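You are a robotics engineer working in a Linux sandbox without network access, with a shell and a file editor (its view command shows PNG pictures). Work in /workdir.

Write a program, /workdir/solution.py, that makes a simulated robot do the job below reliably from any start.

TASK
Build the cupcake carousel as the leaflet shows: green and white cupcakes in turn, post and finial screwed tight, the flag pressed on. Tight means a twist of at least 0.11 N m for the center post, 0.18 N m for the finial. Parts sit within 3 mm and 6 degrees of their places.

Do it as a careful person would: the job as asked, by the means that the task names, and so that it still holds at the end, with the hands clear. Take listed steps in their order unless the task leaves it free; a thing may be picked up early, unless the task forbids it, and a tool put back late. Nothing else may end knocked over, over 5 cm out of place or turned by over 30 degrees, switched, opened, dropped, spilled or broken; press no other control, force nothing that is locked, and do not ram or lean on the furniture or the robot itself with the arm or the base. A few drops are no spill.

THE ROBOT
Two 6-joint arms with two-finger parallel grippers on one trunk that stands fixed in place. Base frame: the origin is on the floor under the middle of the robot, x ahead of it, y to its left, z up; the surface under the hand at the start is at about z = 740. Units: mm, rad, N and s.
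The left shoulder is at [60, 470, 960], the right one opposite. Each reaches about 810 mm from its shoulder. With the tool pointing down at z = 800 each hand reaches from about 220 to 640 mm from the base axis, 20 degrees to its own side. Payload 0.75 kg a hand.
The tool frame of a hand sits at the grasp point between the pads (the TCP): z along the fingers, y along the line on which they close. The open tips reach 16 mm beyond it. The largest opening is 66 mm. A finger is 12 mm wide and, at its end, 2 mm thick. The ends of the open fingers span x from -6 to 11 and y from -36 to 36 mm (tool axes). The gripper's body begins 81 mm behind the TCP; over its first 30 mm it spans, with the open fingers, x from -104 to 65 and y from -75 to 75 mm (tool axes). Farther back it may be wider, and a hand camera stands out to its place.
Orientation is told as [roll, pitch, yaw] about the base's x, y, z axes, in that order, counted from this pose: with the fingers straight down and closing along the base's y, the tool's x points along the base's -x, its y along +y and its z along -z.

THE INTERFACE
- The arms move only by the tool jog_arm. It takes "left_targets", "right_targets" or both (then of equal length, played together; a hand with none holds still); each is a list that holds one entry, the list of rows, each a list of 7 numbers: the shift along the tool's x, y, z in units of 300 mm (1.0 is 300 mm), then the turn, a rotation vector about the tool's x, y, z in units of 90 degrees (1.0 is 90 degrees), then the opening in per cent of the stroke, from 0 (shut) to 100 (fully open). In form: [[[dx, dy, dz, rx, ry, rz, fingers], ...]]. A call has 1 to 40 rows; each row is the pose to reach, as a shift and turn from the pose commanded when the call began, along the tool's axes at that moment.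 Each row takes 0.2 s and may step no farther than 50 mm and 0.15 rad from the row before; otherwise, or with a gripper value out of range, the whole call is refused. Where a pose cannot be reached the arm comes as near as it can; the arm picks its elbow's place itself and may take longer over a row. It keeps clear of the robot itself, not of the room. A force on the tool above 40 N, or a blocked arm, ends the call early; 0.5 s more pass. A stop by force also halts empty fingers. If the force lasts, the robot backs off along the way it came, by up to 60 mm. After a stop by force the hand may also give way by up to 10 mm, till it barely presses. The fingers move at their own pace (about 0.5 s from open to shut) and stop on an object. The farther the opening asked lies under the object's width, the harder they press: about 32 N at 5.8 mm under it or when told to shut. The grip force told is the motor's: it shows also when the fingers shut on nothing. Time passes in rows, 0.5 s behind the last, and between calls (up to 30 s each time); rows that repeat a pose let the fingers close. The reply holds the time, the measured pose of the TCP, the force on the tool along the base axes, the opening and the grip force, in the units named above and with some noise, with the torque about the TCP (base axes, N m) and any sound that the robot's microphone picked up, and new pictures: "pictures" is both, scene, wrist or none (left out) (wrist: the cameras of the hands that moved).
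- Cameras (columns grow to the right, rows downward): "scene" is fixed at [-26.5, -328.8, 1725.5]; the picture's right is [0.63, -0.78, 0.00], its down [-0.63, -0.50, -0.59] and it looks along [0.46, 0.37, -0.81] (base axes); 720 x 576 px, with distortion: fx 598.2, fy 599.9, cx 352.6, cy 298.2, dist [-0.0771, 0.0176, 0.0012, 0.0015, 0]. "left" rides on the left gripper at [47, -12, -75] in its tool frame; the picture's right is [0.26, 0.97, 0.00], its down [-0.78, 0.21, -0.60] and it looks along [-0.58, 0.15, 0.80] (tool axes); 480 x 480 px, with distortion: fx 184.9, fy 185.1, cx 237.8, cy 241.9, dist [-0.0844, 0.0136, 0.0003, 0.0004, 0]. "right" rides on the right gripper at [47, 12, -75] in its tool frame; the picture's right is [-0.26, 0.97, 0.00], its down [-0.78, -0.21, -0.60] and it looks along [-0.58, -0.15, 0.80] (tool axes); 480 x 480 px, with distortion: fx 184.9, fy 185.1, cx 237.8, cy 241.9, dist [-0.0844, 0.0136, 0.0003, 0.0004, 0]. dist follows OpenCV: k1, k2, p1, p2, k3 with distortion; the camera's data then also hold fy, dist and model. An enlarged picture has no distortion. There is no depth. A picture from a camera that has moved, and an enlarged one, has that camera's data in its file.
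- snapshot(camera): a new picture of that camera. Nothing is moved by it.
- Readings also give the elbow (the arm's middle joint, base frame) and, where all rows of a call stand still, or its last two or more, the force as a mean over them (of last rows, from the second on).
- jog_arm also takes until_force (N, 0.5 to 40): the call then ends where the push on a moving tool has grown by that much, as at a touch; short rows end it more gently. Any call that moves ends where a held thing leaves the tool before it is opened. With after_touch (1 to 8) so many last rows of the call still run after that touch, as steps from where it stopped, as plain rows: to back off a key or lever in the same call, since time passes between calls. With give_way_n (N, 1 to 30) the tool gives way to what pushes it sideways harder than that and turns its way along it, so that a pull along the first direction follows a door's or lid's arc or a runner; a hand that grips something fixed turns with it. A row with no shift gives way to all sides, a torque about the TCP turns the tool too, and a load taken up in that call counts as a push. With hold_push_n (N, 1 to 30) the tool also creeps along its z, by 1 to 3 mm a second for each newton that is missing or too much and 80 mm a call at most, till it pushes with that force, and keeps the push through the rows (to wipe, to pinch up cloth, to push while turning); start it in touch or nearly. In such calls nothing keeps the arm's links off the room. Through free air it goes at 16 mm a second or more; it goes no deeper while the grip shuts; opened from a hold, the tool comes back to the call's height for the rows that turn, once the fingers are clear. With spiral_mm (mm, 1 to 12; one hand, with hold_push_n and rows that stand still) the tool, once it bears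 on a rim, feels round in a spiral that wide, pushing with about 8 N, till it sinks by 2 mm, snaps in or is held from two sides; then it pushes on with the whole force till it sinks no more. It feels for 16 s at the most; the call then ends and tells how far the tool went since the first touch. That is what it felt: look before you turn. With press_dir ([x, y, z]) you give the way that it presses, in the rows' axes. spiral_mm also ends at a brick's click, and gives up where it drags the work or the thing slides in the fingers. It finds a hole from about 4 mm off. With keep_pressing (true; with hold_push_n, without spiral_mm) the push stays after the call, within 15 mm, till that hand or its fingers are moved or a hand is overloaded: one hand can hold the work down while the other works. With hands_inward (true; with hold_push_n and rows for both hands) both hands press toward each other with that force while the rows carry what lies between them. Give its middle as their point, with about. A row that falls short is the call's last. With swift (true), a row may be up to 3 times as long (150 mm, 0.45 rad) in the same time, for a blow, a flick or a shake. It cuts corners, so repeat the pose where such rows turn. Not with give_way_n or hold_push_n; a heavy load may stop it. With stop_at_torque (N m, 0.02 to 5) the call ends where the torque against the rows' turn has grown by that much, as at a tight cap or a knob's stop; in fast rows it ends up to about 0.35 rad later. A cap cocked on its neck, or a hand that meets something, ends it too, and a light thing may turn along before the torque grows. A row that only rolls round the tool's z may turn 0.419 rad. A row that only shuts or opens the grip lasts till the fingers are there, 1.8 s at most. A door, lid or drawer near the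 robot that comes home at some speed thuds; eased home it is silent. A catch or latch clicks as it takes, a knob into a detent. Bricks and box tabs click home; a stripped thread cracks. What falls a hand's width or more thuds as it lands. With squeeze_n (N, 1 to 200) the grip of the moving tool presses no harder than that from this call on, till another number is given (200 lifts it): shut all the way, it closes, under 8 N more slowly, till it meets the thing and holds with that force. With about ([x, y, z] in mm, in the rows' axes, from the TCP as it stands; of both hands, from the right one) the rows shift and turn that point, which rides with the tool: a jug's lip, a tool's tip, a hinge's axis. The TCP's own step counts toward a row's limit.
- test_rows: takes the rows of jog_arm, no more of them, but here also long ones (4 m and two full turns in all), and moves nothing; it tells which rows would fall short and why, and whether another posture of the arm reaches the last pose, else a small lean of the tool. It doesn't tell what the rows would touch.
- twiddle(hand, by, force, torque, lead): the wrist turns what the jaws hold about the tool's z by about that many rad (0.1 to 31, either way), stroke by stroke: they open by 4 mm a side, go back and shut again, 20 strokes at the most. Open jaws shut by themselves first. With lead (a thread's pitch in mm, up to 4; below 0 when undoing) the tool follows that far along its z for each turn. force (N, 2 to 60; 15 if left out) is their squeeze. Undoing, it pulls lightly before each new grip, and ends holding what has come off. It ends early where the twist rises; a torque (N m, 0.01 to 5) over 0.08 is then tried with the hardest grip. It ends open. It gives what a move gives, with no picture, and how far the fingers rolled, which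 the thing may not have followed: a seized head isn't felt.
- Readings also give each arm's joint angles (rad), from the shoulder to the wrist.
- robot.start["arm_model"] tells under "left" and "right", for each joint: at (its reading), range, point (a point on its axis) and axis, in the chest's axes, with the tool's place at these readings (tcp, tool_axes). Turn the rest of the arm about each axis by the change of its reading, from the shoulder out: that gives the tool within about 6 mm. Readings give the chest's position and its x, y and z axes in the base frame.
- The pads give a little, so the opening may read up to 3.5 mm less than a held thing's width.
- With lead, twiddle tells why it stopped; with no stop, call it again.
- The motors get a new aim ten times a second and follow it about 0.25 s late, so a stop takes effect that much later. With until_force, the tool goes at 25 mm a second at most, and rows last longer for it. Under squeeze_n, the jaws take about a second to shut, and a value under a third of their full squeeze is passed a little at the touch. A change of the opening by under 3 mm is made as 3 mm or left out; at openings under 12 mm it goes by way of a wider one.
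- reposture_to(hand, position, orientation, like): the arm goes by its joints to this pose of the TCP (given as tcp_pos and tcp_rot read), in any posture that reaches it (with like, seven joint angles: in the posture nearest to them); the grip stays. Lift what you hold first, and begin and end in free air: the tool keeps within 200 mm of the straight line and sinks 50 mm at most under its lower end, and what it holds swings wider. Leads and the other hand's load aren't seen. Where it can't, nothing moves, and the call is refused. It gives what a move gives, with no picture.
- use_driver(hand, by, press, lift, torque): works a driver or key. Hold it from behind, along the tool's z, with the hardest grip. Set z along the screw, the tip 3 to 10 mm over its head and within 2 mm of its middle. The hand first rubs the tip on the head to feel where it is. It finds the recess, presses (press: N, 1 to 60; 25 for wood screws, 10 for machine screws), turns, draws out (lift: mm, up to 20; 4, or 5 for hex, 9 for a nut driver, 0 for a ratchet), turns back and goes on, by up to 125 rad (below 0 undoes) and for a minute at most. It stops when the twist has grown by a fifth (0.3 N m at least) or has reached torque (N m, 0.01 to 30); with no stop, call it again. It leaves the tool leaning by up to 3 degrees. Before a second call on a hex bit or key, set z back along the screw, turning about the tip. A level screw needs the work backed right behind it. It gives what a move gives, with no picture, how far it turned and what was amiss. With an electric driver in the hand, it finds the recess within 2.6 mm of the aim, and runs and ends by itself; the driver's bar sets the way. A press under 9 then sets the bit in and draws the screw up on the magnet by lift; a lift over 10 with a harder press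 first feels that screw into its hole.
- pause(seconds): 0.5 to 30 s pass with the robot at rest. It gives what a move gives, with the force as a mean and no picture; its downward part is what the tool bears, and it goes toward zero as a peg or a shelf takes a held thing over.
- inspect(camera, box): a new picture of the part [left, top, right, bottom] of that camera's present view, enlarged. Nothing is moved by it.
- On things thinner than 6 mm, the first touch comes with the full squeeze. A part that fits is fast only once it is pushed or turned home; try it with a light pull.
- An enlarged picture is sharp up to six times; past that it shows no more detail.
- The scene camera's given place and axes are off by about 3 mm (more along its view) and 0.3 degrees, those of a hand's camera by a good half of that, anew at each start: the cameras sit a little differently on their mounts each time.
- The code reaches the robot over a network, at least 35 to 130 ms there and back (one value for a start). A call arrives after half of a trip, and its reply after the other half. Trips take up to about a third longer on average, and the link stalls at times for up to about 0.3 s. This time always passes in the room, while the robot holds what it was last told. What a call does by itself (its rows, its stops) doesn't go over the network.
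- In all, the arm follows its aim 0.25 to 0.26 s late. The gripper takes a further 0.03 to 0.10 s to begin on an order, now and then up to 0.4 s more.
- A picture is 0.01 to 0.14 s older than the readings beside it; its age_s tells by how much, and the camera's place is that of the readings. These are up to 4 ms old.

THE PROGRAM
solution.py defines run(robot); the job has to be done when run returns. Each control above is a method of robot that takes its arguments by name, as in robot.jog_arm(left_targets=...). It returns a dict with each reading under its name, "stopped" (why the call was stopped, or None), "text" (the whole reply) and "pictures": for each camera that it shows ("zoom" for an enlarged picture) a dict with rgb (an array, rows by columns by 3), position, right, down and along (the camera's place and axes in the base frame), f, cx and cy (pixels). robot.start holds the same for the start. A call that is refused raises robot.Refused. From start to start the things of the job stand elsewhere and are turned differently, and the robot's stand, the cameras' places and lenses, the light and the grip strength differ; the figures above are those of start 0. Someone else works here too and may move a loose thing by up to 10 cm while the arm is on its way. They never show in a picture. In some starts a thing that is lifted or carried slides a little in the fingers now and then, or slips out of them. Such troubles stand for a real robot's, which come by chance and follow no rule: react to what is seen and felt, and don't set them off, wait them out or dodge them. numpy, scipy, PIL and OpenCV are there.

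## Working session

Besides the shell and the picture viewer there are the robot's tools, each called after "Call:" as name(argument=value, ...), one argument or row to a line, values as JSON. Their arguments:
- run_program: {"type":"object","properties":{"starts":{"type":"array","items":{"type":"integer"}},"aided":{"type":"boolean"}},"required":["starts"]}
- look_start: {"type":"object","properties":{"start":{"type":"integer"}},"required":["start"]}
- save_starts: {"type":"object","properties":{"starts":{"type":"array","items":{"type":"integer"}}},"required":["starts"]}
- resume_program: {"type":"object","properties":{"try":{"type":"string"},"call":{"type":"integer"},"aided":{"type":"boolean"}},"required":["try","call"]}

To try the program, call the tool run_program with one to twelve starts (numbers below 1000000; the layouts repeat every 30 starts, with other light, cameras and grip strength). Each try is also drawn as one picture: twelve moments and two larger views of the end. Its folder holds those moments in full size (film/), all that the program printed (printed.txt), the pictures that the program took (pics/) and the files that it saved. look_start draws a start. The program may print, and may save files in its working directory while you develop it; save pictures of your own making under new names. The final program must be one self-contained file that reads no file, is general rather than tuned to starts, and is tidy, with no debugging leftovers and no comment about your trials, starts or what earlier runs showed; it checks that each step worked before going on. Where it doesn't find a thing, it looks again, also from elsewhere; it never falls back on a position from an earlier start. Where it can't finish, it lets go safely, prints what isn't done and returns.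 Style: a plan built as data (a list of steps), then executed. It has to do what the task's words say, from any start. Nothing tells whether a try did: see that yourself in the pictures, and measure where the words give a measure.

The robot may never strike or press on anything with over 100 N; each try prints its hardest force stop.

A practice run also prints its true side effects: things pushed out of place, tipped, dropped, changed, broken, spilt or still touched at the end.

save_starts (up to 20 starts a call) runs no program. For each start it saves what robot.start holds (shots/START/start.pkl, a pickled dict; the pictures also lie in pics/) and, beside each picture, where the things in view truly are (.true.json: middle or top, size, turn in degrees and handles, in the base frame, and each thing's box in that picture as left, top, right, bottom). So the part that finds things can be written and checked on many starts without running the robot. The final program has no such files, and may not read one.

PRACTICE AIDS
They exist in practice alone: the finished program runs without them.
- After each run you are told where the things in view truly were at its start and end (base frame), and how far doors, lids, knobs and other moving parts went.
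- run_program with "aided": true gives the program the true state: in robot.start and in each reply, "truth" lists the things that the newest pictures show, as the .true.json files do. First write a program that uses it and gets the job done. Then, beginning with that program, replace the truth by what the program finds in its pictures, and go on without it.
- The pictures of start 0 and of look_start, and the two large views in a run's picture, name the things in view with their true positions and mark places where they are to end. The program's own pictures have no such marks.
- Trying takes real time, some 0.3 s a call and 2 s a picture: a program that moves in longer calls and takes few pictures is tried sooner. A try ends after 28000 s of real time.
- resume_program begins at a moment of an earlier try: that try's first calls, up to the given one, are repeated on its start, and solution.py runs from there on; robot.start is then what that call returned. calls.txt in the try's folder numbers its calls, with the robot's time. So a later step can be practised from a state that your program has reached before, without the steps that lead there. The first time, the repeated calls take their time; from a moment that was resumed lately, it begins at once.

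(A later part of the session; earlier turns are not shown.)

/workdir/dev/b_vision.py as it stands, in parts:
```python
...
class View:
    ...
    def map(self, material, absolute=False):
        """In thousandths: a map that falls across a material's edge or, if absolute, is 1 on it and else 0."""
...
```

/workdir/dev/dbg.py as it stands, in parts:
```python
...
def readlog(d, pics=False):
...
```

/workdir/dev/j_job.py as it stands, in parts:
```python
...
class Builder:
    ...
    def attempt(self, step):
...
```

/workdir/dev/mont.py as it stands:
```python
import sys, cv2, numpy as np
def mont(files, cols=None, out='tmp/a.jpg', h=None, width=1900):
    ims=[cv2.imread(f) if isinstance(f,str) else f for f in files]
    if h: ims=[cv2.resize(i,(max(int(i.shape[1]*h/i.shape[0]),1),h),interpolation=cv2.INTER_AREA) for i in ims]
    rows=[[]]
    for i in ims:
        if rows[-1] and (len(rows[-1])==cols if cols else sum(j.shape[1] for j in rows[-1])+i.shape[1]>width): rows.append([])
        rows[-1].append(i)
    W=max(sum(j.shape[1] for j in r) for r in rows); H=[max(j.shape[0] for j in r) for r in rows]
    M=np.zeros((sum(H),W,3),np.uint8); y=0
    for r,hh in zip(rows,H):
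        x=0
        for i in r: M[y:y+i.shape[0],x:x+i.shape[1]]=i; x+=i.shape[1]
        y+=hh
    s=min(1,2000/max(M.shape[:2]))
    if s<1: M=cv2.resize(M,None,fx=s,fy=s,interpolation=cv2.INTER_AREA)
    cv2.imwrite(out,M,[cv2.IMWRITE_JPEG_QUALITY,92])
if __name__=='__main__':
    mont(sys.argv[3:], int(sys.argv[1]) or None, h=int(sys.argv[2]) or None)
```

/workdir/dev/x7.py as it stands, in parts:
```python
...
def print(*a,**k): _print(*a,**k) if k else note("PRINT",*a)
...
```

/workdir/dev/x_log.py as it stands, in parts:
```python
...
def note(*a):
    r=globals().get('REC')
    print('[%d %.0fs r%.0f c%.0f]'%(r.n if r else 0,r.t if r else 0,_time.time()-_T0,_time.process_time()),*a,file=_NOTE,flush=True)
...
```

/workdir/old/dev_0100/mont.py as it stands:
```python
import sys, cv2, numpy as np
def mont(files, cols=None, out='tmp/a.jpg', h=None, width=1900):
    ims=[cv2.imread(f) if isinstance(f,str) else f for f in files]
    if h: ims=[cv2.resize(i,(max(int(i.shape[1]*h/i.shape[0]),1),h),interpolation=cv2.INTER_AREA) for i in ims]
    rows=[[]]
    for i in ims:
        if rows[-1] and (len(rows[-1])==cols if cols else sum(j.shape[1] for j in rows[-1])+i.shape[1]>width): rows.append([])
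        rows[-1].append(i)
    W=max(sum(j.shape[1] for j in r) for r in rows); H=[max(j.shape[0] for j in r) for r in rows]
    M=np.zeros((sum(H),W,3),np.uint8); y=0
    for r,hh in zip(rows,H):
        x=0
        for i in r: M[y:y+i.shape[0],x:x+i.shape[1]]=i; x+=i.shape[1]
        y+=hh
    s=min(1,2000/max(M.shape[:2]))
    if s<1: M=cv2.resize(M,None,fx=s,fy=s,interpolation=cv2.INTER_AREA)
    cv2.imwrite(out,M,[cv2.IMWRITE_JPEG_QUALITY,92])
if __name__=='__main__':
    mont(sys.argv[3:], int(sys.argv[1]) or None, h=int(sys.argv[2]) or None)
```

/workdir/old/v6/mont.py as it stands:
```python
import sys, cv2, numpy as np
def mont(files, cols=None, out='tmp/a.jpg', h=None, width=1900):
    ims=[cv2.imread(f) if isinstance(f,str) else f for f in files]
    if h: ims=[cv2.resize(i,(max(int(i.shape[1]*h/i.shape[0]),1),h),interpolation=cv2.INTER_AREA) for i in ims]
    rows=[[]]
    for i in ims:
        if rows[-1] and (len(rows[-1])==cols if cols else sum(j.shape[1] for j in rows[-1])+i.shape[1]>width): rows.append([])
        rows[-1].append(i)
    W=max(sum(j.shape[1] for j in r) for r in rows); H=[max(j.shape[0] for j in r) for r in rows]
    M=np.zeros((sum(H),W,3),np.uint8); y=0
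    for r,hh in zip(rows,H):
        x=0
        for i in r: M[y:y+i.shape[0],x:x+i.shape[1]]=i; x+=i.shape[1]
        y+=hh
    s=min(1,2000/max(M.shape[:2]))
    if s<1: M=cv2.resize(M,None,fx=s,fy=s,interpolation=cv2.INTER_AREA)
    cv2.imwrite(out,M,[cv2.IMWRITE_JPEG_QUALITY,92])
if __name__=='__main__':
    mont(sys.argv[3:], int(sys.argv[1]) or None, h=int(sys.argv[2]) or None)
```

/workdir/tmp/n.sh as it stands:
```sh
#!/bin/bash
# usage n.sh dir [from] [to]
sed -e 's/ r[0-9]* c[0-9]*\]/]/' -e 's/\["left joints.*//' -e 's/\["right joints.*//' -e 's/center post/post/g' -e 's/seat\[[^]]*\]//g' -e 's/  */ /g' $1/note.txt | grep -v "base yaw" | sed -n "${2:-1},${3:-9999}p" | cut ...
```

```bash
cd /workdir && n=$(grep -n -m1 "base is not where" runs/011_start1/note.txt | cut -d: -f1); W=230 tmp/n.sh runs/011_start1 $((n-75)) $((n+6)) | grep -v "home_in\|shut_on" | sed -e 's/grip\[.*gap/gap/' -e 's/mid\[.*//'; n=$(grep -n -m1 "base is not where" runs/011_start19/note.txt | cut -d: -f1); W=230 tmp/n.sh runs/011_start19 $((n-45)) $((n+1)) | grep -v "home_in\|shut_on" | sed -e 's/grip\[.*gap/gap/' -e 's/mid\[.*//'
```

```text
[959 1238s] stroke right finial 11xT[-4.1 1.1 21.6] lean37 12 -> [0.07 0.1 ] tcp z 961.5
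[965 1249s] stroke right finial 11xT[-4.1 1.1 21.6] lean37 12 -> [0.06 0.09] tcp z 962.2
[971 1260s] stroke right finial 11xT[-4.1 1.1 21.6] lean37 12 -> [0.07 0.08] tcp z 962.4
[974 1260s] check_seat right finial -> (0.74 0.73) off[ 0.4 -0.3 4.9] tilt[-0.9 -0.9] gap37.8 trim[-0.1 -0.2 -0.5 -0.1 0.3 -0.1] base[496.3 1.1] 
[981 1272s] stroke right finial 11xT[-4.1 1.1 21.6] lean37 12 -> [0.04 0.09] tcp z 961.6
[987 1284s] stroke right finial 11xT[-4.1 1.1 21.6] lean37 12 -> [0.08 0.07] tcp z 961.7
[993 1295s] stroke right finial 11xT[-4.1 1.1 21.6] lean37 12 -> [0.04 0.03] tcp z 961.1
[999 1306s] stroke right finial 11xT[-4.1 1.1 21.6] lean37 12 -> [0.06 0.03] tcp z 960.7
[1002 1306s] check_seat right finial -> (0.76 0.75) off[ 0.4 -0.3 4.3] tilt[-0.6 -0.4] gap37.6 trim[ 0.1 -0. -0.5 -0.1 0.4 -0.1] base[496.4 1. ] 
[1008 1317s] stroke right finial 11xT[-4.1 1.1 21.6] lean37 12 -> [0.08 0.08] tcp z 960.2
[1014 1328s] stroke right finial 11xT[-4.1 1.1 21.6] lean37 12 -> [0.07 0.08] tcp z 960.6
[1020 1339s] stroke right finial 11xT[-4.1 1.1 21.6] lean37 12 -> [0.04 0.07] tcp z 960.0
[1026 1350s] stroke right finial 11xT[-4.1 1.1 21.6] lean37 12 -> [0.06 0.06] tcp z 960.6
[1029 1350s] check_seat right finial -> (0.73 0.75) off[ 0.3 -0.4 2.7] tilt[-0.9 -1.1] gap37.6 trim[ 0.2 -0. -0.5 -0.2 0.4 0. ] base[496.3 1.1] 
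[1036 1361s] stroke right finial 11xT[-4.1 1.1 21.6] lean37 200 -> [0.01 0.1 ] tcp z 958.6
[1042 1372s] stroke right finial 11xT[-4.1 1.1 21.6] lean37 200 -> [0.05 0.09] tcp z 959.1
[1048 1382s] stroke right finial 11xT[-4.1 1.1 21.6] lean37 200 -> [0.05 0.08] tcp z 958.1
[1054 1392s] stroke right finial 11xT[-4.1 1.1 21.6] lean37 200 -> [0.05 0.04] tcp z 959.1
[1057 1392s] check_seat right finial -> (0.75 0.75) off[ 0.6 -0.3 2.7] tilt[-0.9 -0.9] gap38.0 trim[-0.2 -0.1 -1.1 -0.1 0.4 -0.1] base[496.3 1. ] 
[1063 1403s] stroke right finial 11xT[-4.1 1.1 21.6] lean37 200 -> [0.07 0.02] tcp z 958.4
[1069 1413s] stroke right finial 11xT[-4.1 1.1 21.6] lean37 200 -> [0.07 0.07] tcp z 957.8
[1075 1424s] stroke right finial 11xT[-4.1 1.1 21.6] lean37 200 -> [0.03 0.06] tcp z 958.2
[1081 1434s] stroke right finial 11xT[-4.1 1.1 21.6] lean37 200 -> [0.05 0.08] tcp z 958.3
[1084 1434s] check_seat right finial -> (0.75 0.75) off[ 0.7 -0.3 0.9] tilt[-1. -0.7] gap38.4 trim[ 0.1 -0.3 -0.6 -0.1 0.4 -0.1] base[496.1 1.2] 
[1091 1446s] stroke right finial 11xT[-4.1 1.1 21.6] lean37 200 -> [0.07 0.07] tcp z 956.6
[1097 1456s] stroke right finial 11xT[-4.1 1.1 21.6] lean37 200 -> [0.28 0.26] tcp z 957.3
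[1103 1466s] stroke right finial 11xT[-4.1 1.1 21.6] lean37 200 -> [0.33 0.45] tcp z 956.7
[1109 1477s] stroke right finial 11xT[-4.1 1.1 21.6] lean37 200 -> [0.15 0.15] tcp z 956.7
[1112 1477s] check_seat right finial -> (0.12 0.06) off[ 2.8 1.6 -2. ] tilt[-1.1 -3.6] gap38.0 trim[ 0.1 0. -0.3 0.1 -0.1 0. ] base[496.4 0.7] 
[1112 1477s] attempt finial15 RAISES the base is not where it was
[1112 1477s] PRINT Trying again: the base is not where it was.
[1112 1477s] >> mend finial15 [2]
[1112 1477s] >> survey
[1133 1514s] take_stock [11] -> True [('bas', 498, -4), ('dru', 498, -3), ('cen', 498, -4), ('gre', 565, -10), ('gre', 461, -61), ('whi', 527, -64), ('whi', 534, 51), ('can', 498, -4), ('pol', 409, -49), ('pol', 414, 51), ('pol', 
[1133 1514s] survey -> None 
[1133 1514s] >> attempt finial15
[1129 1597s] stroke left finial 11xT[-4.2 0.5 21.6] lean37 200 -> [0.03 0.09] tcp z 958.1
[1135 1607s] stroke left finial 11xT[-4.2 0.5 21.6] lean37 200 -> [0.07 0.04] tcp z 959.2
[1138 1607s] check_seat left finial -> (0.85 0.75) off[-0.2 -0.4 0.7] tilt[-1.1 0.1] gap38.1 trim[ 0.9 0.4 0.9 0. 0.5 -0.1] base[485.6 2.4] 
[1146 1620s] stroke left finial 11xT[-4.2 0.5 21.6] lean37 200 -> [0.04 0.07] tcp z 958.3
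[1152 1631s] stroke left finial 11xT[-4.2 0.5 21.6] lean37 200 -> [0.08 0.06] tcp z 957.8
[1158 1641s] stroke left finial 11xT[-4.2 0.5 21.6] lean37 200 -> [0.02 0.06] tcp z 958.4
[1164 1652s] stroke left finial 11xT[-4.2 0.5 21.6] lean37 200 -> [0.09 0.07] tcp z 957.9
[1167 1652s] check_seat left finial -> (0.86 0.75) off[-0.2 -0.4 -0.3] tilt[-1.1 -0.1] gap38.4 trim[ 0.6 0.4 0.6 0.1 0.5 -0.1] base[485.6 2.5] 
[1175 1664s] stroke left finial 11xT[-4.2 0.5 21.6] lean37 200 -> [0.08 0.21] tcp z 957.6
[1183 1676s] stroke left finial 11xT[-4.2 0.5 21.6] lean37 200 -> [0.32 0.4 ] tcp z 957.2
[1191 1689s] stroke left finial 11xT[-4.2 0.5 21.6] lean37 200 -> [0.21 0.45] tcp z 956.8
[1197 1699s] stroke left finial 11xT[-4.2 0.5 21.6] lean37 200 -> [0.27 0.43] tcp z 956.9
[1200 1699s] check_seat left finial -> (0.86 0.75) off[-0. -0.2 -0.7] tilt[-1.1 0. ] gap38.5 trim[ 0.5 0.5 0.8 0. 0.5 -0.1] base[484.5 2.4] 
[1207 1711s] stroke left finial 11xT[-4.2 0.5 21.6] lean37 200 -> [0.24 0.46] tcp z 957.4
[1215 1724s] stroke left finial 11xT[-4.2 0.5 21.6] lean37 200 -> [0.31 0.25] tcp z 958.1
[1223 1736s] stroke left finial 11xT[-4.2 0.5 21.6] lean37 200 -> [0.41 0.22] tcp z 956.9
[1230 1747s] stroke left finial 11xT[-4.2 0.5 21.6] lean37 200 -> [0.06 0.07] tcp z 957.3
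[1233 1747s] check_seat left finial -> (0.74 0.08) off[-12.2 1.6 -1.3] tilt[-5. 0.3] gap38.0 trim[-0.5 1.9 1.7 -0.1 -0.1 0.1] base[483.2 3.4] 
[1233 1747s] attempt finial15 RAISES the base is not where it was
[1233 1747s] PRINT Trying again: the base is not where it was.
```

```bash
cd /workdir && for s in 0 7 13 16; do echo == $s; n=$(grep -n -m1 "TEXT.*left the tool" runs/011_start$s/note.txt | cut -d: -f1); W=200 tmp/n.sh runs/011_start$s $((n-9)) $((n)) | sed -e 's/trim.*//'; done
```

```text
== 0
[614 848s] check_seat right canopy -> (0.74 0.72) off[0.3 0.2 0.3] tilt[-0.2 0.1] grip[ 1.5 -0.4 -2.2][-2.6 0.2 -1.5] gap46.3 
[614 848s] >> attempt finial15
[617 852s] check_part left finial True -> 0.88 mid[292.5 11.9 755.6] true finial[-1. -3. -2.] slant82
[617 852s] look_closely finial -> None 
[617 852s] choose [1] [6] -> (left finial T[-10. 0. 20.6] lean-65 ) 
[620 861s] check_part left finial -> 0.86 mid[293.5 11.7 754. ] true finial[-2. -3. 0.] slant82
[622 862s] check_part left finial -> 0.87 mid[293.6 12. 754. ] true finial[-3. -3. -0.] slant82
[623 864s] home_in T[293.8 12.8 764.2] lean17 -> 0.82 
[624 866s] shut_on left finial 200.00 -> None gap 26.4 force 31.5
[625 868s] TEXT stopped in row 5 (left hand): the held thing left the tool; the commanded pose is now the measured one ['stopped in row 5 (left hand): the held thing left the tool; the commanded pose 
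== 7
[973 1306s] attempt finial15 RAISES the finial does not go into its place
[973 1306s] PRINT Trying again: the finial does not go into its place.
[973 1306s] >> mend finial15 [4]
[974 1306s] check_grip left -> 0.76 grip[ 1.5 0.4 -0.7][ 0.8 -5.9 -0.9] gap26.0
[974 1306s] placing left -> (0.77 T[297.6 59.3 765.8] lean24) 
[974 1306s] placing left -> (0.36 T[457.6 -39.8 765.8] lean24) 
[974 1306s] placing left -> (-0.98 T[558.3 -41.8 765.8] lean24) 
[974 1306s] placing left -> (0.77 T[298.1 61.2 765.4] lean25) 
[974 1306s] placing left -> (0.77 T[297.6 59.3 765.8] lean24) 
[976 1313s] TEXT stopped in row 8 (left hand): the held thing left the tool; the commanded pose is now the measured one ['heard: thud', 'stopped in row 8 (left hand): the held thing left the tool; the
== 13
[671 1046s] check_seat right canopy -> (0.83 0.75) off[0.1 0.7 0.7] tilt[-0. 0.1] grip[ 2. 0.1 -0.3][ 0.3 -6.9 -0. ] gap46.2 
[671 1046s] >> attempt finial15
[674 1055s] check_part right finial True -> 0.78 mid[ 284.3 -225.9 761.1] true finial[-5. -2. 3.] slant76
[674 1055s] look_closely finial -> None 
[674 1055s] choose [1] [6] -> (right finial T[-9. 0. 22.3] lean-55 ) 
[676 1059s] check_part right finial -> 0.91 mid[ 282.5 -226.2 763.9] true finial[-4. -2. 0.] slant81
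[678 1061s] check_part right finial -> 0.87 mid[ 282.5 -226.4 763.8] true finial[-4. -2. 0.] slant82
[679 1063s] home_in T[ 279.8 -225.8 773.2] lean28 -> 1.45 
[680 1065s] shut_on right finial 200.00 -> None gap 26.2 force 32.9
[681 1068s] TEXT stopped in row 7 (right hand): the held thing left the tool; the commanded pose is now the measured one ['stopped in row 7 (right hand): the held thing left the tool; the commanded po
== 16
[687 1056s] check_part right finial True -> 0.81 mid[295.4 -14.8 752.3] true finial[-2. -1. 2.] slant80
[687 1056s] look_closely finial -> None 
[687 1056s] choose [1] [6] -> (left finial T[-10.5 0. 19.4] lean72 ) 
[690 1070s] check_part left finial -> 0.83 mid[294.1 -15.8 755.5] true finial[-1. -0. -2.] slant78
[692 1071s] check_part left finial -> 0.83 mid[294.3 -15.7 755.6] true finial[-1. -0. -2.] slant78
[693 1073s] home_in T[295.5 -15.7 766.1] lean-6 -> 1.30 
[694 1075s] shut_on left finial 200.00 -> None gap 26.4 force 29.8
[696 1077s] check_grip left -> 0.82 grip[-1.1 1. 1.2][ 0. 7.2 -0.8] gap26.4
[696 1077s] placing left -> (0.70 T[449.4 110.3 952.5] lean79) 
[698 1084s] TEXT stopped in row 7 (left hand): the held thing left the tool; the commanded pose is now the measured one ['stopped in row 7 (left hand): the held thing left the tool; the commanded pose
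```

```bash
cd /workdir && ls runs/011_start16/v069* runs/011_start3/v067* runs/011_start3/v08[4-6]* runs/011_start0/v062*; python3 dev/mont.py 0 330 runs/011_start16/v0696* runs/011_start3/v067[58]* runs/011_start0/v062[02]* runs/011_start3/v0681* runs/011_start3/v084[79]* runs/011_start3/v085* runs/011_start3/v086[14]*
cat > tmp/tr.py <<'EOF'
import sys; sys.path.insert(0,'dev')
from dbg import *
d,a,b=sys.argv[1],int(sys.argv[2]),int(sys.argv[3]); names=sys.argv[4:]; last=None
for e in readlog(d):
    if a<=e['n']<=b and e['rep'].get('truth'):
        o=[(t['name'][-6:],t['centre'],t['yaw'],t.get('tilt')) for t in e['rep']['truth'] if any(n in t['name'] for n in names)]
        if o and o!=last: print(e['n'],o); last=o
EOF
python3 tmp/tr.py runs/011_start3 790 850 canopy finial | awk 'NF>10' | tail -8; python3 tmp/tr.py runs/011_start19 1130 1235 canopy finial| awk 'NF>10' | tail -5;  python3 tmp/tr.py runs/011_start1 1050 1115 canopy finial| awk 'NF>10' | tail -5
```

```text
runs/011_start0/v0620_part.jpg
runs/011_start0/v0622_part.jpg
runs/011_start16/v0690_part.jpg
runs/011_start16/v0692_part.jpg
runs/011_start16/v0696_grip.jpg
runs/011_start3/v0671_part.jpg
runs/011_start3/v0675_grip.jpg
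runs/011_start3/v0678_grip.jpg
runs/011_start3/v0844_seat.jpg
runs/011_start3/v0847_part.jpg
runs/011_start3/v0849_part.jpg
runs/011_start3/v0853_grip.jpg
runs/011_start3/v0856_grip.jpg
runs/011_start3/v0859_seat.jpg
runs/011_start3/v0861_grip.jpg
runs/011_start3/v0864_seat.jpg
runs/011_start3/v0865_grip.jpg
runs/011_start3/v0866_grip.jpg
runs/011_start3/v0868_grip.jpg
809 [('canopy', [444.0, 100.0, 900.0], -150.0, 0), ('finial', [445.0, 100.0, 953.0], -6.0, 0)]
815 [('canopy', [445.0, 100.0, 900.0], -150.0, 0), ('finial', [445.0, 100.0, 953.0], -7.0, 0)]
816 [('canopy', [445.0, 100.0, 900.0], -150.0, 0), ('finial', [445.0, 100.0, 953.0], -89.0, 0)]
817 [('canopy', [445.0, 100.0, 900.0], -150.0, 0), ('finial', [445.0, 100.0, 953.0], -172.0, 0)]
822 [('canopy', [445.0, 100.0, 900.0], -150.0, 0), ('finial', [445.0, 100.0, 953.0], 150.0, 0)]
831 [('canopy', [445.0, 100.0, 900.0], -150.0, 0), ('finial', [445.0, 100.0, 953.0], 149.0, 0)]
838 [('canopy', [445.0, 100.0, 900.0], -150.0, 0), ('finial', [445.0, 100.0, 953.0], 137.0, 0)]
839 [('canopy', [445.0, 100.0, 900.0], -150.0, 0), ('finial', [445.0, 100.0, 953.0], 136.0, 0)]
1221 [('canopy', [469.0, 3.0, 900.0], -165.0, 0), ('finial', [469.0, 3.0, 953.0], -116.0, 0)]
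1226 [('canopy', [468.0, 8.0, 903.0], -164.0, 2), ('finial', [467.0, 9.0, 955.0], -116.0, 2)]
1227 [('canopy', [469.0, 4.0, 901.0], -164.0, 0), ('finial', [468.0, 5.0, 953.0], -116.0, 0)]
1228 [('canopy', [469.0, 4.0, 900.0], -164.0, 0), ('finial', [469.0, 4.0, 953.0], -116.0, 0)]
1229 [('canopy', [469.0, 4.0, 900.0], -164.0, 0), ('finial', [469.0, 3.0, 953.0], -116.0, 0)]
1100 [('canopy', [502.0, -19.0, 900.0], 17.0, 0), ('finial', [502.0, -19.0, 953.0], -130.0, 0)]
1104 [('canopy', [501.0, -20.0, 901.0], 17.0, 0), ('finial', [501.0, -20.0, 953.0], -130.0, 0)]
1105 [('canopy', [499.0, -26.0, 903.0], 16.0, 2), ('finial', [498.0, -28.0, 956.0], -132.0, 2)]
1106 [('canopy', [504.0, -30.0, 900.0], 11.0, 0), ('finial', [504.0, -30.0, 953.0], -136.0, 0)]
1107 [('canopy', [504.0, -30.0, 900.0], 11.0, 0), ('finial', [505.0, -30.0, 953.0], -136.0, 0)]
```

View /workdir/tmp/a.jpg

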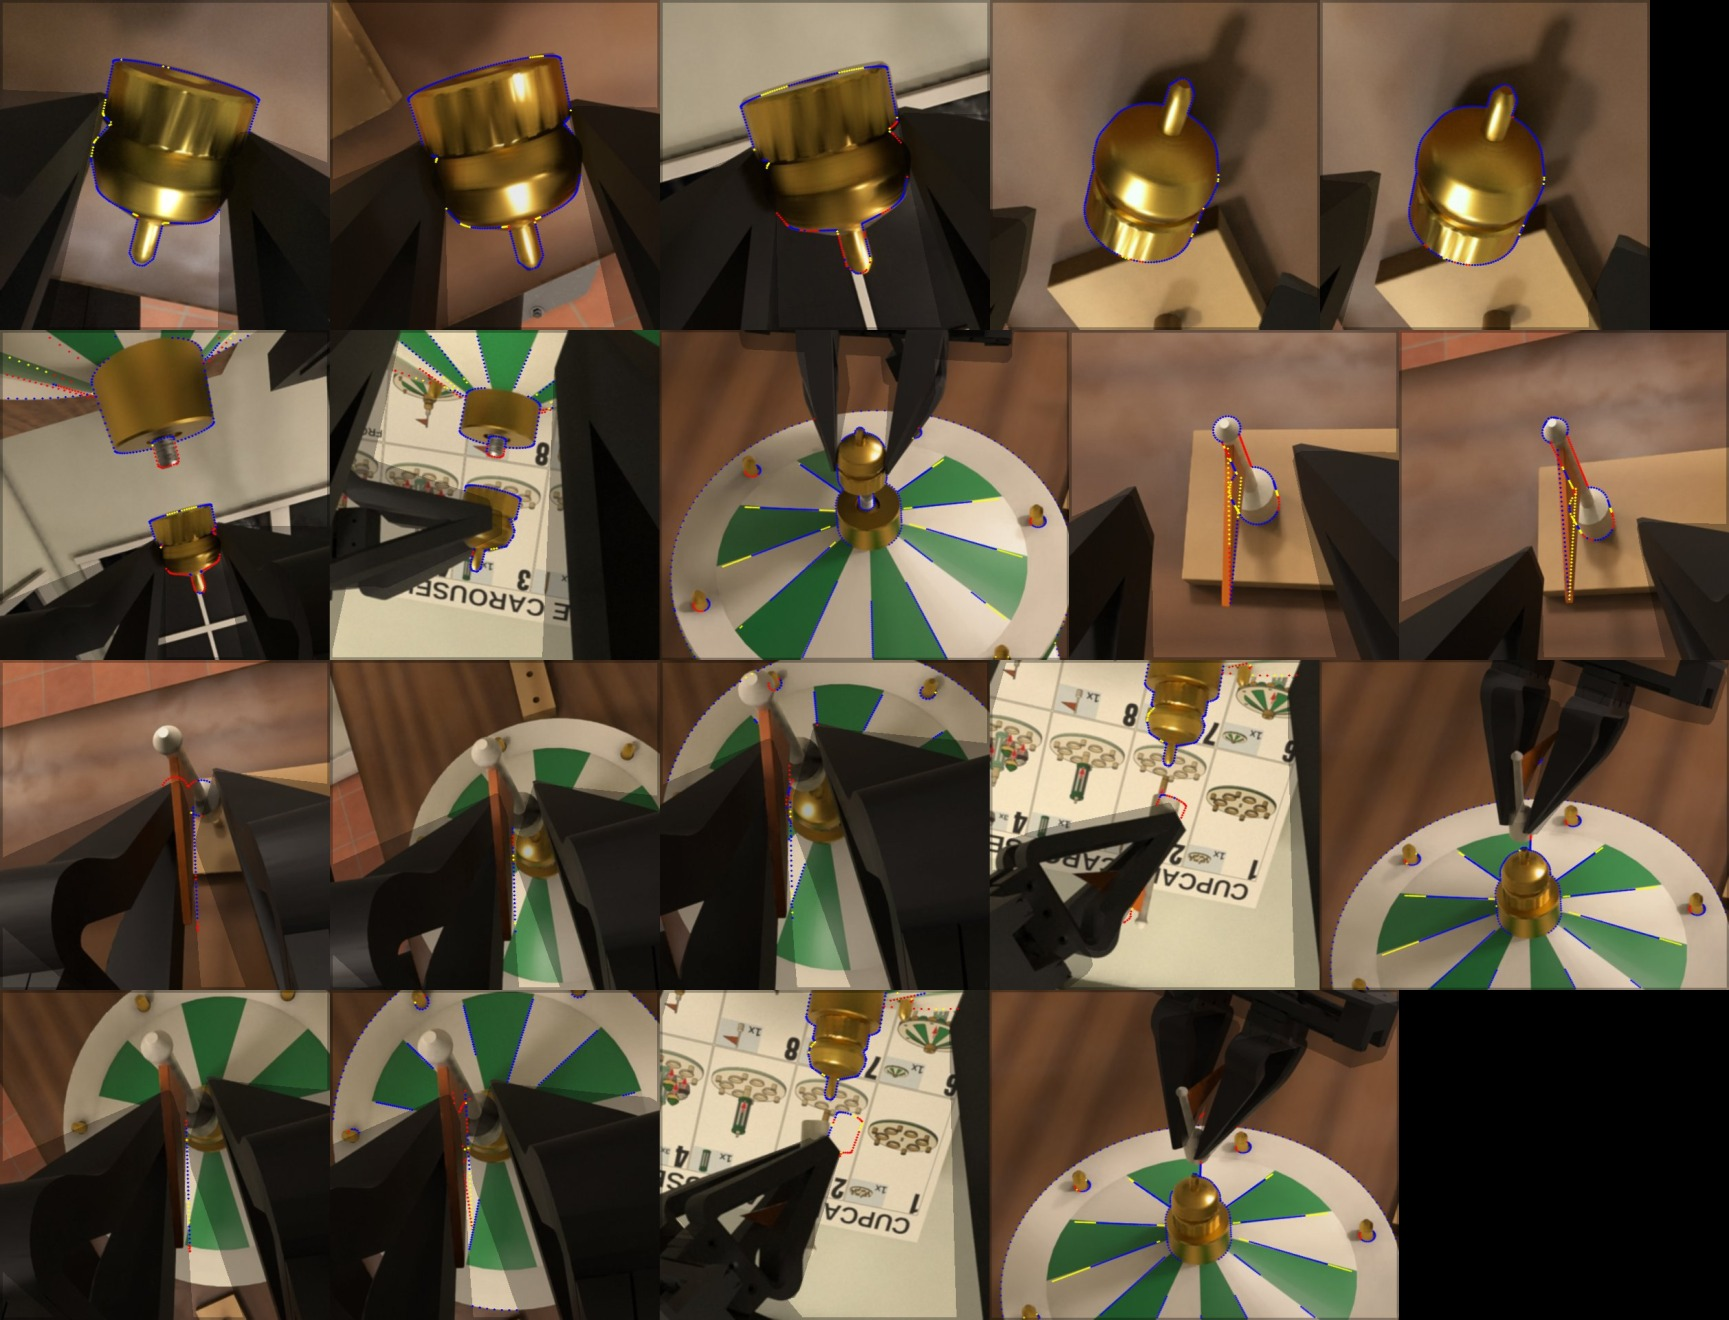

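```bash
cd /workdir && python3 tmp/tr.py runs/011_start3 840 885 flag; n=$(grep -n -m1 "attempt flag" runs/011_start3/note.txt | cut -d: -f1); W=220 tmp/n.sh runs/011_start3 $((n+24)) $((n+50)) | sed -e 's/trim.*//'; python3 - <<'EOF'
import sys; sys.path.insert(0,'dev')
from dbg import *
L=readlog('runs/011_start3')
for e in L[845:862]:
    r=e['rep']; print(e['n'],e['name'],r.get('right_tcp_pos'),r.get('right_tcp_rot'),r.get('right_finger_gap'))
print([t for t in L[851]['rep']['truth'] if 'flag' in t['name'] or 'block' in t['name']])
EOF
```

```text
[872 1351s] check_grip right -> 0.52 grip[-1.2 -0.7 22.2][-0.6 53.5 8.1] gap11.7
[872 1351s] placing right -> (-1.02 T[ 441.4 97.2 1001.9] lean8) 
[872 1351s] put right (12.00 20.00 27.00 32.00) RAISES the flag can't be put there as it is held
[872 1351s] attempt flag16 RAISES the flag can't be put there as it is held
[872 1351s] PRINT Trying again: the flag can't be put there as it is held.
[872 1351s] >> mend flag16 [2]
[873 1351s] check_grip right -> 0.50 grip[-1.4 -0.9 21.9][-0.5 54. 8.3] gap11.7
[873 1351s] placing right -> (0.86 T[281.4 -0.6 779.8] lean10) 
[873 1351s] placing right -> (0.86 T[ 441.4 -100.6 779.8] lean10) 
[873 1351s] placing right -> (-1.02 T[278.8 199. 779.8] lean10) 
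[873 1351s] placing right -> (-1.68 T[289.7 -1.4 743.6] lean-85) 
[873 1351s] placing right -> (-0.73 T[273.8 7.7 744.2] lean99) 
[873 1351s] placing right -> (-0.62 T[273.8 -7.7 743.9] lean-86) 
[873 1351s] placing right -> (-1.68 T[289.7 -1.4 743.6] lean-85) 
[873 1351s] placing right -> (-0.73 T[273.8 7.7 744.2] lean99) 
[873 1351s] placing right -> (-0.62 T[273.8 -7.7 743.9] lean-86) 
[873 1351s] placing right -> (-0.74 T[ 449.9 -100.9 745.6] lean97) 
[873 1351s] placing right -> (-1.71 T[435.4 -91.5 742.8] lean-85) 
[873 1351s] placing right -> (-1.47 T[ 434. -107.9 745.2] lean94) 
[873 1351s] placing right -> (-0.74 T[ 449.9 -100.9 745.6] lean97) 
[873 1351s] placing right -> (-1.71 T[435.4 -91.5 742.8] lean-85) 
[873 1351s] placing right -> (-1.47 T[ 434. -107.9 745.2] lean94) 
[873 1351s] placing right -> (0.85 T[ 322.1 -231.8 788.2] lean10) 
[873 1351s] placing right -> (0.86 T[281.4 -0.6 779.8] lean10) 
[875 1358s] check_grip right -> 0.35 grip[ 0.4 -2. 30.6][ 1.1 45.5 9.4] gap11.7
[875 1358s] placing right -> (0.79 T[286.1 -1.5 789.1] lean5) 
[877 1360s] check_grip right -> 0.30 grip[ 0.4 -2. 30.6][ 1.1 45.5 9.4] gap11.7
845 jog_arm [457.1, -159.2, 993.3] [-0.033, -0.765, 1.745] 37.1
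846 jog_arm [358.8, -221.3, 842.1] [0.058, 0.768, 0.209] 27.3
847 inspect None None None
848 jog_arm [360.8, -222.1, 800.7] [0.049, 0.768, 0.126] 27.3
849 inspect None None None
850 jog_arm [331.4, -225.9, 767.8] [0.04, 0.77, 0.056] 27.3
851 jog_arm [330.4, -225.4, 768.0] [0.042, 0.771, 0.054] 11.7
852 jog_arm [329.6, -226.0, 798.4] [0.044, 0.777, 0.059] 11.7
853 inspect None None None
854 jog_arm [329.5, -226.1, 798.8] [0.044, 0.777, 0.059] 11.7
855 jog_arm [444.4, 94.2, 1013.4] [0.011, 0.848, -1.782] 11.7
856 inspect None None None
857 inspect None None None
858 inspect None None None
859 inspect None None None
860 jog_arm [441.3, 93.1, 1010.7] [-0.008, 0.67, -1.913] 11.7
861 inspect None None None
[]
```

```bash
cd /workdir && cat > tmp/ctx.sh <<'EOF'
#!/bin/bash
# ctx.sh dir pattern nth before after
n=$(grep -n "$2" $1/note.txt | sed -n "${3:-1}p" | cut -d: -f1); W=${W:-215} tmp/n.sh $1 $((n-${4:-10})) $((n+${5:-0})) | grep -v "home_in\|PRINT\|attempt.*RAISES" | sed -e 's/ trim\[[^]]*\]//' -e 's/ F \[/ F[/' -e 's/cupcake/c./g' -e 's/mid\[[^]]*\]//'
EOF
chmod +x tmp/ctx.sh; for a in "0 1" "7 1" "7 2" "7 3"; do set -- $a; echo == $a; tmp/ctx.sh runs/011_start$1 "PRINT.*sit right" $2 10; done; for s in 7 16 19; do echo == $s;  tmp/ctx.sh runs/011_start$s "PRINT.*cupcake is not where" 1 6; done
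```

```text
== 0 1
[363 576s] check_grip left -> 0.57 grip[-0.4 1.8 2.2][ 0.1 -19.9 0. ] gap33.4
[363 576s] placing left -> (0.75 T[377.3 154.4 796.9] lean-7) 
[366 586s] check_grip left -> 0.57 grip[0.5 2.3 1.4][ 0.1 -18.9 0.1] gap33.4
[369 586s] check_seat left white c. -> (0.52 0.79) off[ 2.9 2.5 21.2] tilt[-3.6 -1.7] grip[1.2 3.6 1.2][ -0.1 -15.7 0.1] gap33.4 base[446.7 153.3]  true upcak
[370 588s] line err [ 0.7 0.6 -0. ] off[ 0.8 0.5 12. ] tilt[-0.2 0.1] F[-2.0, 1.0, 1.2]
[371 590s] line err [ 0.5 -0.4 2. ] off[ 0.6 -0.5 3. ] tilt[-0.2 0.3] F[-0.7, 0.7, 3.3]
[372 591s] line err [ 0.3 -0.7 2.7] off[ 0.4 -0.8 2.7] tilt[-0.2 0.3] F[-3.0, 2.4, 3.2]
[377 595s] check_seat left white c. -> (0.67 0.77) off[1.9 0.7 4.8] tilt[-6.1 -2.8] grip[1.2 3.6 1.2][ -0.1 -15.7 0.1] gap52.3 base[446.7 153.2]  true upc
== 7 1
[243 416s] check_grip left -> 0.59 grip[-2.9 1. 5.3][-0.2 -1.2 0.2] gap36.2
[243 416s] placing left -> (0.71 T[567.2 158.1 796.7] lean36) 
[248 437s] check_grip left -> 0.57 grip[-3. 1. 6.3][-0.3 -0.2 0.3] gap36.2
[251 437s] check_seat left green c. -> (0.61 0.84) off[ 1.5 5.9 24.3] tilt[-0.6 -2.4] grip[-0.2 1.6 -0.5][-0.6 1.7 0.6] gap36.2 base[501.2 148.5]  true up
[252 438s] line err [-1.9 -0.6 0.8] off[-1.9 -0.6 12.8] tilt[ 0. -0.] F[-1.8, 0.8, 1.2]
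[255 442s] line err [1.9 0.9 3.1] off[2.1 0.6 4.1] tilt[-0.3 0.4] F[0.2, 1.0, 3.7]
[256 443s] line err [2. 1.5 1.6] off[2.2 1.4 1.6] tilt[-0.3 0.2] F[0.2, 0.4, 2.6]
[261 446s] check_seat left green c. -> (0.75 0.85) off[ 1.1 -0.2 3.2] tilt[-2.7 6.6] grip[-0.2 1.6 -0.5][-0.6 1.7 0.6] gap52.0 base[501.1 148.4]  true upcake
== 7 2
[395 650s] check_grip left -> 0.80 grip[-1. 0.9 3. ][-0.1 -0.4 0. ] gap37.0
[395 650s] placing left -> (0.75 T[467.8 210. 799.3] lean12) 
[398 664s] check_grip left -> 0.80 grip[-0.6 1.2 2.8][-0.1 -2.3 -0. ] gap37.0
[401 664s] check_seat left green c. -> (0.68 0.77) off[ 3.2 1.3 20.8] tilt[1.1 3.5] grip[0.4 1.6 1.1][-0.2 -3.9 -0. ] gap37.0 base[501. 148.2]  true upcake[-
[402 666s] line err [-0.3 2. -2.2] off[-0.5 2.1 9.8] tilt[ 0.3 -0.2] F[-0.9, 1.1, 1.2]
[406 670s] line err [-0.4 -1.2 0.8] off[-0.5 -1.1 1.8] tilt[ 0.2 -0.1] F[-2.5, 1.6, 2.7]
[407 671s] line err [ 0.4 -1.4 1.2] off[ 0.6 -1.4 1.2] tilt[-0.2 0.1] F[1.9, -1.4, 3.8]
[412 674s] check_seat left green c. -> (0.83 0.77) off[-1.1 -0.6 3.1] tilt[-0.2 -3.1] grip[0.4 1.6 1.1][-0.2 -3.9 -0. ] gap52.0 base[501. 148.2]  true upc
== 7 3
[462 765s] check_grip left -> 0.72 grip[-2.2 0.9 4.6][-0.1 -0.7 -0. ] gap36.0
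[462 765s] placing left -> (0.74 T[424.7 142.4 796. ] lean36) 
[464 772s] check_grip left -> 0.72 grip[-2.9 1.3 5.6][-0. -0.4 -0.2] gap36.0
[467 772s] check_seat left white c. -> (0.71 0.75) off[ 1.2 -1.2 21.2] tilt[0.4 0.5] grip[-2.3 1.4 4.1][ 0.1 0.1 -0.4] gap36.0 base[501. 148.6]  true upca
[468 774s] line err [1.7 0.4 0. ] off[ 1.8 0.3 12. ] tilt[-0.1 0.1] F[0.5, -0.3, 1.6]
[470 776s] line err [ 1.5 -1. 3.3] off[ 1.8 -1.3 4.3] tilt[-0.4 0.3] F[-0.8, 1.5, 2.8]
[471 778s] line err [0.9 1.1 0.1] off[1. 1.2 0.1] tilt[-0.2 -0.2] F[0.5, -1.2, 2.2]
[476 781s] check_seat left white c. -> (0.70 0.76) off[-0.7 -0.1 3. ] tilt[4.5 3.6] grip[-2.3 1.4 4.1][ 0.1 0.1 -0.4] gap51.8 base[501. 148.6]  true upcake
== 7
[357 577s] line err [ 0. -0.3 -0.3] off[ 0. -0.4 -0.3] tilt[-0. 0.1] F[1.6, -1.2, -1.9]
[362 580s] check_seat left green c. -> (0.80 0.80) off[-0.8 -1.3 0.2] tilt[2.9 2.1] grip[-2.1 0.5 3.2][-0.8 3.3 0.3] gap51.8 base[500.9 148.9]  true upcake[-
[362 580s] >> attempt green c.6
[362 580s] choose [1] [6] -> (left green c. T[ 1.8 -1. 35.8] lean12 ) 
[364 587s] check_part left green c. -> 0.00  true upcake[ 22. -87. -0.] slant0
== 16
[303 528s] line err [ 0.4 -0.6 1.5] off[ 0.4 -0.6 1.5] tilt[0.1 0.1] F[-5.0, 2.5, 1.5]
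[308 532s] check_seat left white c. -> (0.69 0.84) off[-1.3 0.1 0.4] tilt[2.6 0.7] grip[-0.4 1.1 0.2][ 0. -3.3 -0.1] gap52.5 base[447.8 100.7]  true upcake[-3
[308 532s] >> attempt green c.5
[308 532s] choose [2] [6] -> (left green c. T[-2.1 -0.3 35.8] lean12 ) 
[310 536s] check_part left green c. -> 0.00  true upcake[-41. -70. -0.] slant0
== 19
[458 725s] check_part right white c. True -> 0.23  true upcake[-235. 116. 28.] slant104
[461 730s] check_part right white c. True -> 0.20  true upcake[-235. 116. 28.] slant104
[464 734s] check_part right white c. True -> 0.18  true upcake[-235. 116. 28.] slant104
[465 734s] check_part right white c. -> 0.26  true upcake[-235. 116. 28.] slant104
[465 734s] look_closely white c. RAISES the white c. is not where it was
```

```bash
cd /workdir && cat > tmp/near.py <<'EOF'
import sys; sys.path.insert(0,'dev')
from dbg import *
d,a,b,name=sys.argv[1],int(sys.argv[2]),int(sys.argv[3]),sys.argv[4]; p=np.array(list(map(float,sys.argv[5:7]))); last=None
for e in readlog(d):
    if a<=e['n']<=b and e['rep'].get('truth'):
        T=[t for t in e['rep']['truth'] if name in t['name']]
        if not T: continue
        t=min(T,key=lambda t:np.linalg.norm(t['centre'][:2]-p)); o=(t['centre'],t.get('tilt'),t['yaw'])
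        if o!=last: print(e['n'],*o,end=' | '); last=o
print()
EOF
python3 tmp/near.py runs/011_start0 355 400 cupcake 380 153; python3 tmp/near.py runs/011_start7 250 290 cupcake 567 158; python3 tmp/near.py runs/011_start7 398 450 cupcake 467 208;python3 tmp/near.py runs/011_start7 465 498 cupcake 430 145; python3 dev/mont.py 0 330 runs/011_start0/v03{58,60,63,69,77}* runs/011_start7/v0{251,261,412,476}* 2>&1 | tail -1; ls runs/011_start0/v03[56]*
```

```text
355 [411.0, 208.0, 786.0] 0 -69.0 | 365 [379.0, 155.0, 808.0] 20 -1.0 | 370 [378.0, 153.0, 799.0] 16 -1.0 | 371 [377.0, 152.0, 790.0] 17 -1.0 | 372 [377.0, 152.0, 790.0] 18 -1.0 | 373 [378.0, 150.0, 790.0] 18 -2.0 | 383 [379.0, 151.0, 790.0] 19 -2.0 | 384 [379.0, 150.0, 822.0] 19 -2.0 | 386 [378.0, 152.0, 808.0] 12 5.0 | 387 [377.0, 152.0, 808.0] 12 5.0 | 388 [377.0, 151.0, 808.0] 12 5.0 | 391 [378.0, 149.0, 798.0] 11 6.0 | 392 [378.0, 149.0, 797.0] 11 6.0 | 393 [378.0, 148.0, 789.0] 11 6.0 | 395 [379.0, 150.0, 786.0] 0 7.0 | 
250 [562.0, 154.0, 810.0] 1 72.0 | 252 [559.0, 148.0, 798.0] 2 72.0 | 253 [560.0, 148.0, 798.0] 2 72.0 | 254 [561.0, 148.0, 798.0] 2 72.0 | 255 [563.0, 150.0, 790.0] 7 71.0 | 256 [563.0, 152.0, 789.0] 11 71.0 | 257 [562.0, 152.0, 789.0] 11 71.0 | 268 [562.0, 153.0, 789.0] 9 71.0 | 269 [562.0, 153.0, 818.0] 9 71.0 | 271 [562.0, 152.0, 820.0] 9 71.0 | 272 [561.0, 156.0, 811.0] 6 72.0 | 277 [560.0, 150.0, 797.0] 6 71.0 | 278 [559.0, 150.0, 799.0] 5 72.0 | 279 [560.0, 150.0, 801.0] 5 72.0 | 280 [561.0, 150.0, 799.0] 5 72.0 | 281 [561.0, 149.0, 788.0] 5 72.0 | 282 [561.0, 149.0, 787.0] 4 72.0 | 283 [560.0, 150.0, 786.0] 0 73.0 | 
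398 [464.0, 212.0, 807.0] 1 -14.0 | 402 [460.0, 210.0, 796.0] 4 -14.0 | 403 [460.0, 210.0, 800.0] 4 -14.0 | 404 [462.0, 209.0, 799.0] 4 -14.0 | 405 [461.0, 210.0, 797.0] 4 -14.0 | 406 [460.0, 207.0, 789.0] 11 -14.0 | 407 [461.0, 207.0, 789.0] 11 -14.0 | 408 [461.0, 207.0, 789.0] 10 -14.0 | 419 [460.0, 207.0, 787.0] 2 -15.0 | 420 [459.0, 207.0, 817.0] 2 -16.0 | 422 [460.0, 207.0, 818.0] 2 -16.0 | 423 [418.0, 237.0, 831.0] 13 -110.0 | 424 [461.0, 210.0, 803.0] 7 -46.0 | 429 [462.0, 209.0, 803.0] 7 -46.0 | 430 [465.0, 205.0, 814.0] 22 72.0 | 431 [464.0, 206.0, 808.0] 22 72.0 | 432 [464.0, 206.0, 807.0] 22 72.0 | 433 [463.0, 206.0, 807.0] 21 72.0 | 436 [463.0, 207.0, 805.0] 21 72.0 | 437 [464.0, 209.0, 805.0] 2 -58.0 | 439 [463.0, 209.0, 805.0] 2 -58.0 | 440 [463.0, 209.0, 804.0] 2 -58.0 | 442 [462.0, 209.0, 798.0] 1 -58.0 | 443 [462.0, 208.0, 798.0] 1 -58.0 | 444 [462.0, 207.0, 798.0] 1 -58.0 | 445 [460.0, 208.0, 797.0] 1 -58.0 | 446 [461.0, 208.0, 787.0] 1 -58.0 | 447 [462.0, 207.0, 787.0] 1 -58.0 | 448 [462.0, 207.0, 786.0] 0 -58.0 | 
465 [427.0, 146.0, 809.0] 0 94.0 | 468 [427.0, 148.0, 800.0] 1 94.0 | 469 [425.0, 147.0, 799.0] 1 94.0 | 470 [427.0, 146.0, 792.0] 2 94.0 | 471 [430.0, 150.0, 789.0] 10 102.0 | 472 [429.0, 151.0, 789.0] 11 102.0 | 473 [429.0, 152.0, 789.0] 11 102.0 | 483 [429.0, 153.0, 788.0] 5 109.0 | 484 [430.0, 153.0, 817.0] 5 109.0 | 486 [428.0, 148.0, 809.0] 3 116.0 | 488 [428.0, 148.0, 809.0] 2 116.0 | 491 [427.0, 148.0, 799.0] 5 116.0 | 492 [428.0, 149.0, 790.0] 5 116.0 | 493 [427.0, 150.0, 787.0] 4 116.0 | 494 [427.0, 149.0, 786.0] 0 117.0 | 
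AttributeError: 'NoneType' object has no attribute 'shape'
runs/011_start0/v0355_seat.jpg
runs/011_start0/v0357_part.jpg
runs/011_start0/v0359_part.jpg
runs/011_start0/v0363_grip.jpg
runs/011_start0/v0366_grip.jpg
runs/011_start0/v0369_seat.jpg
```

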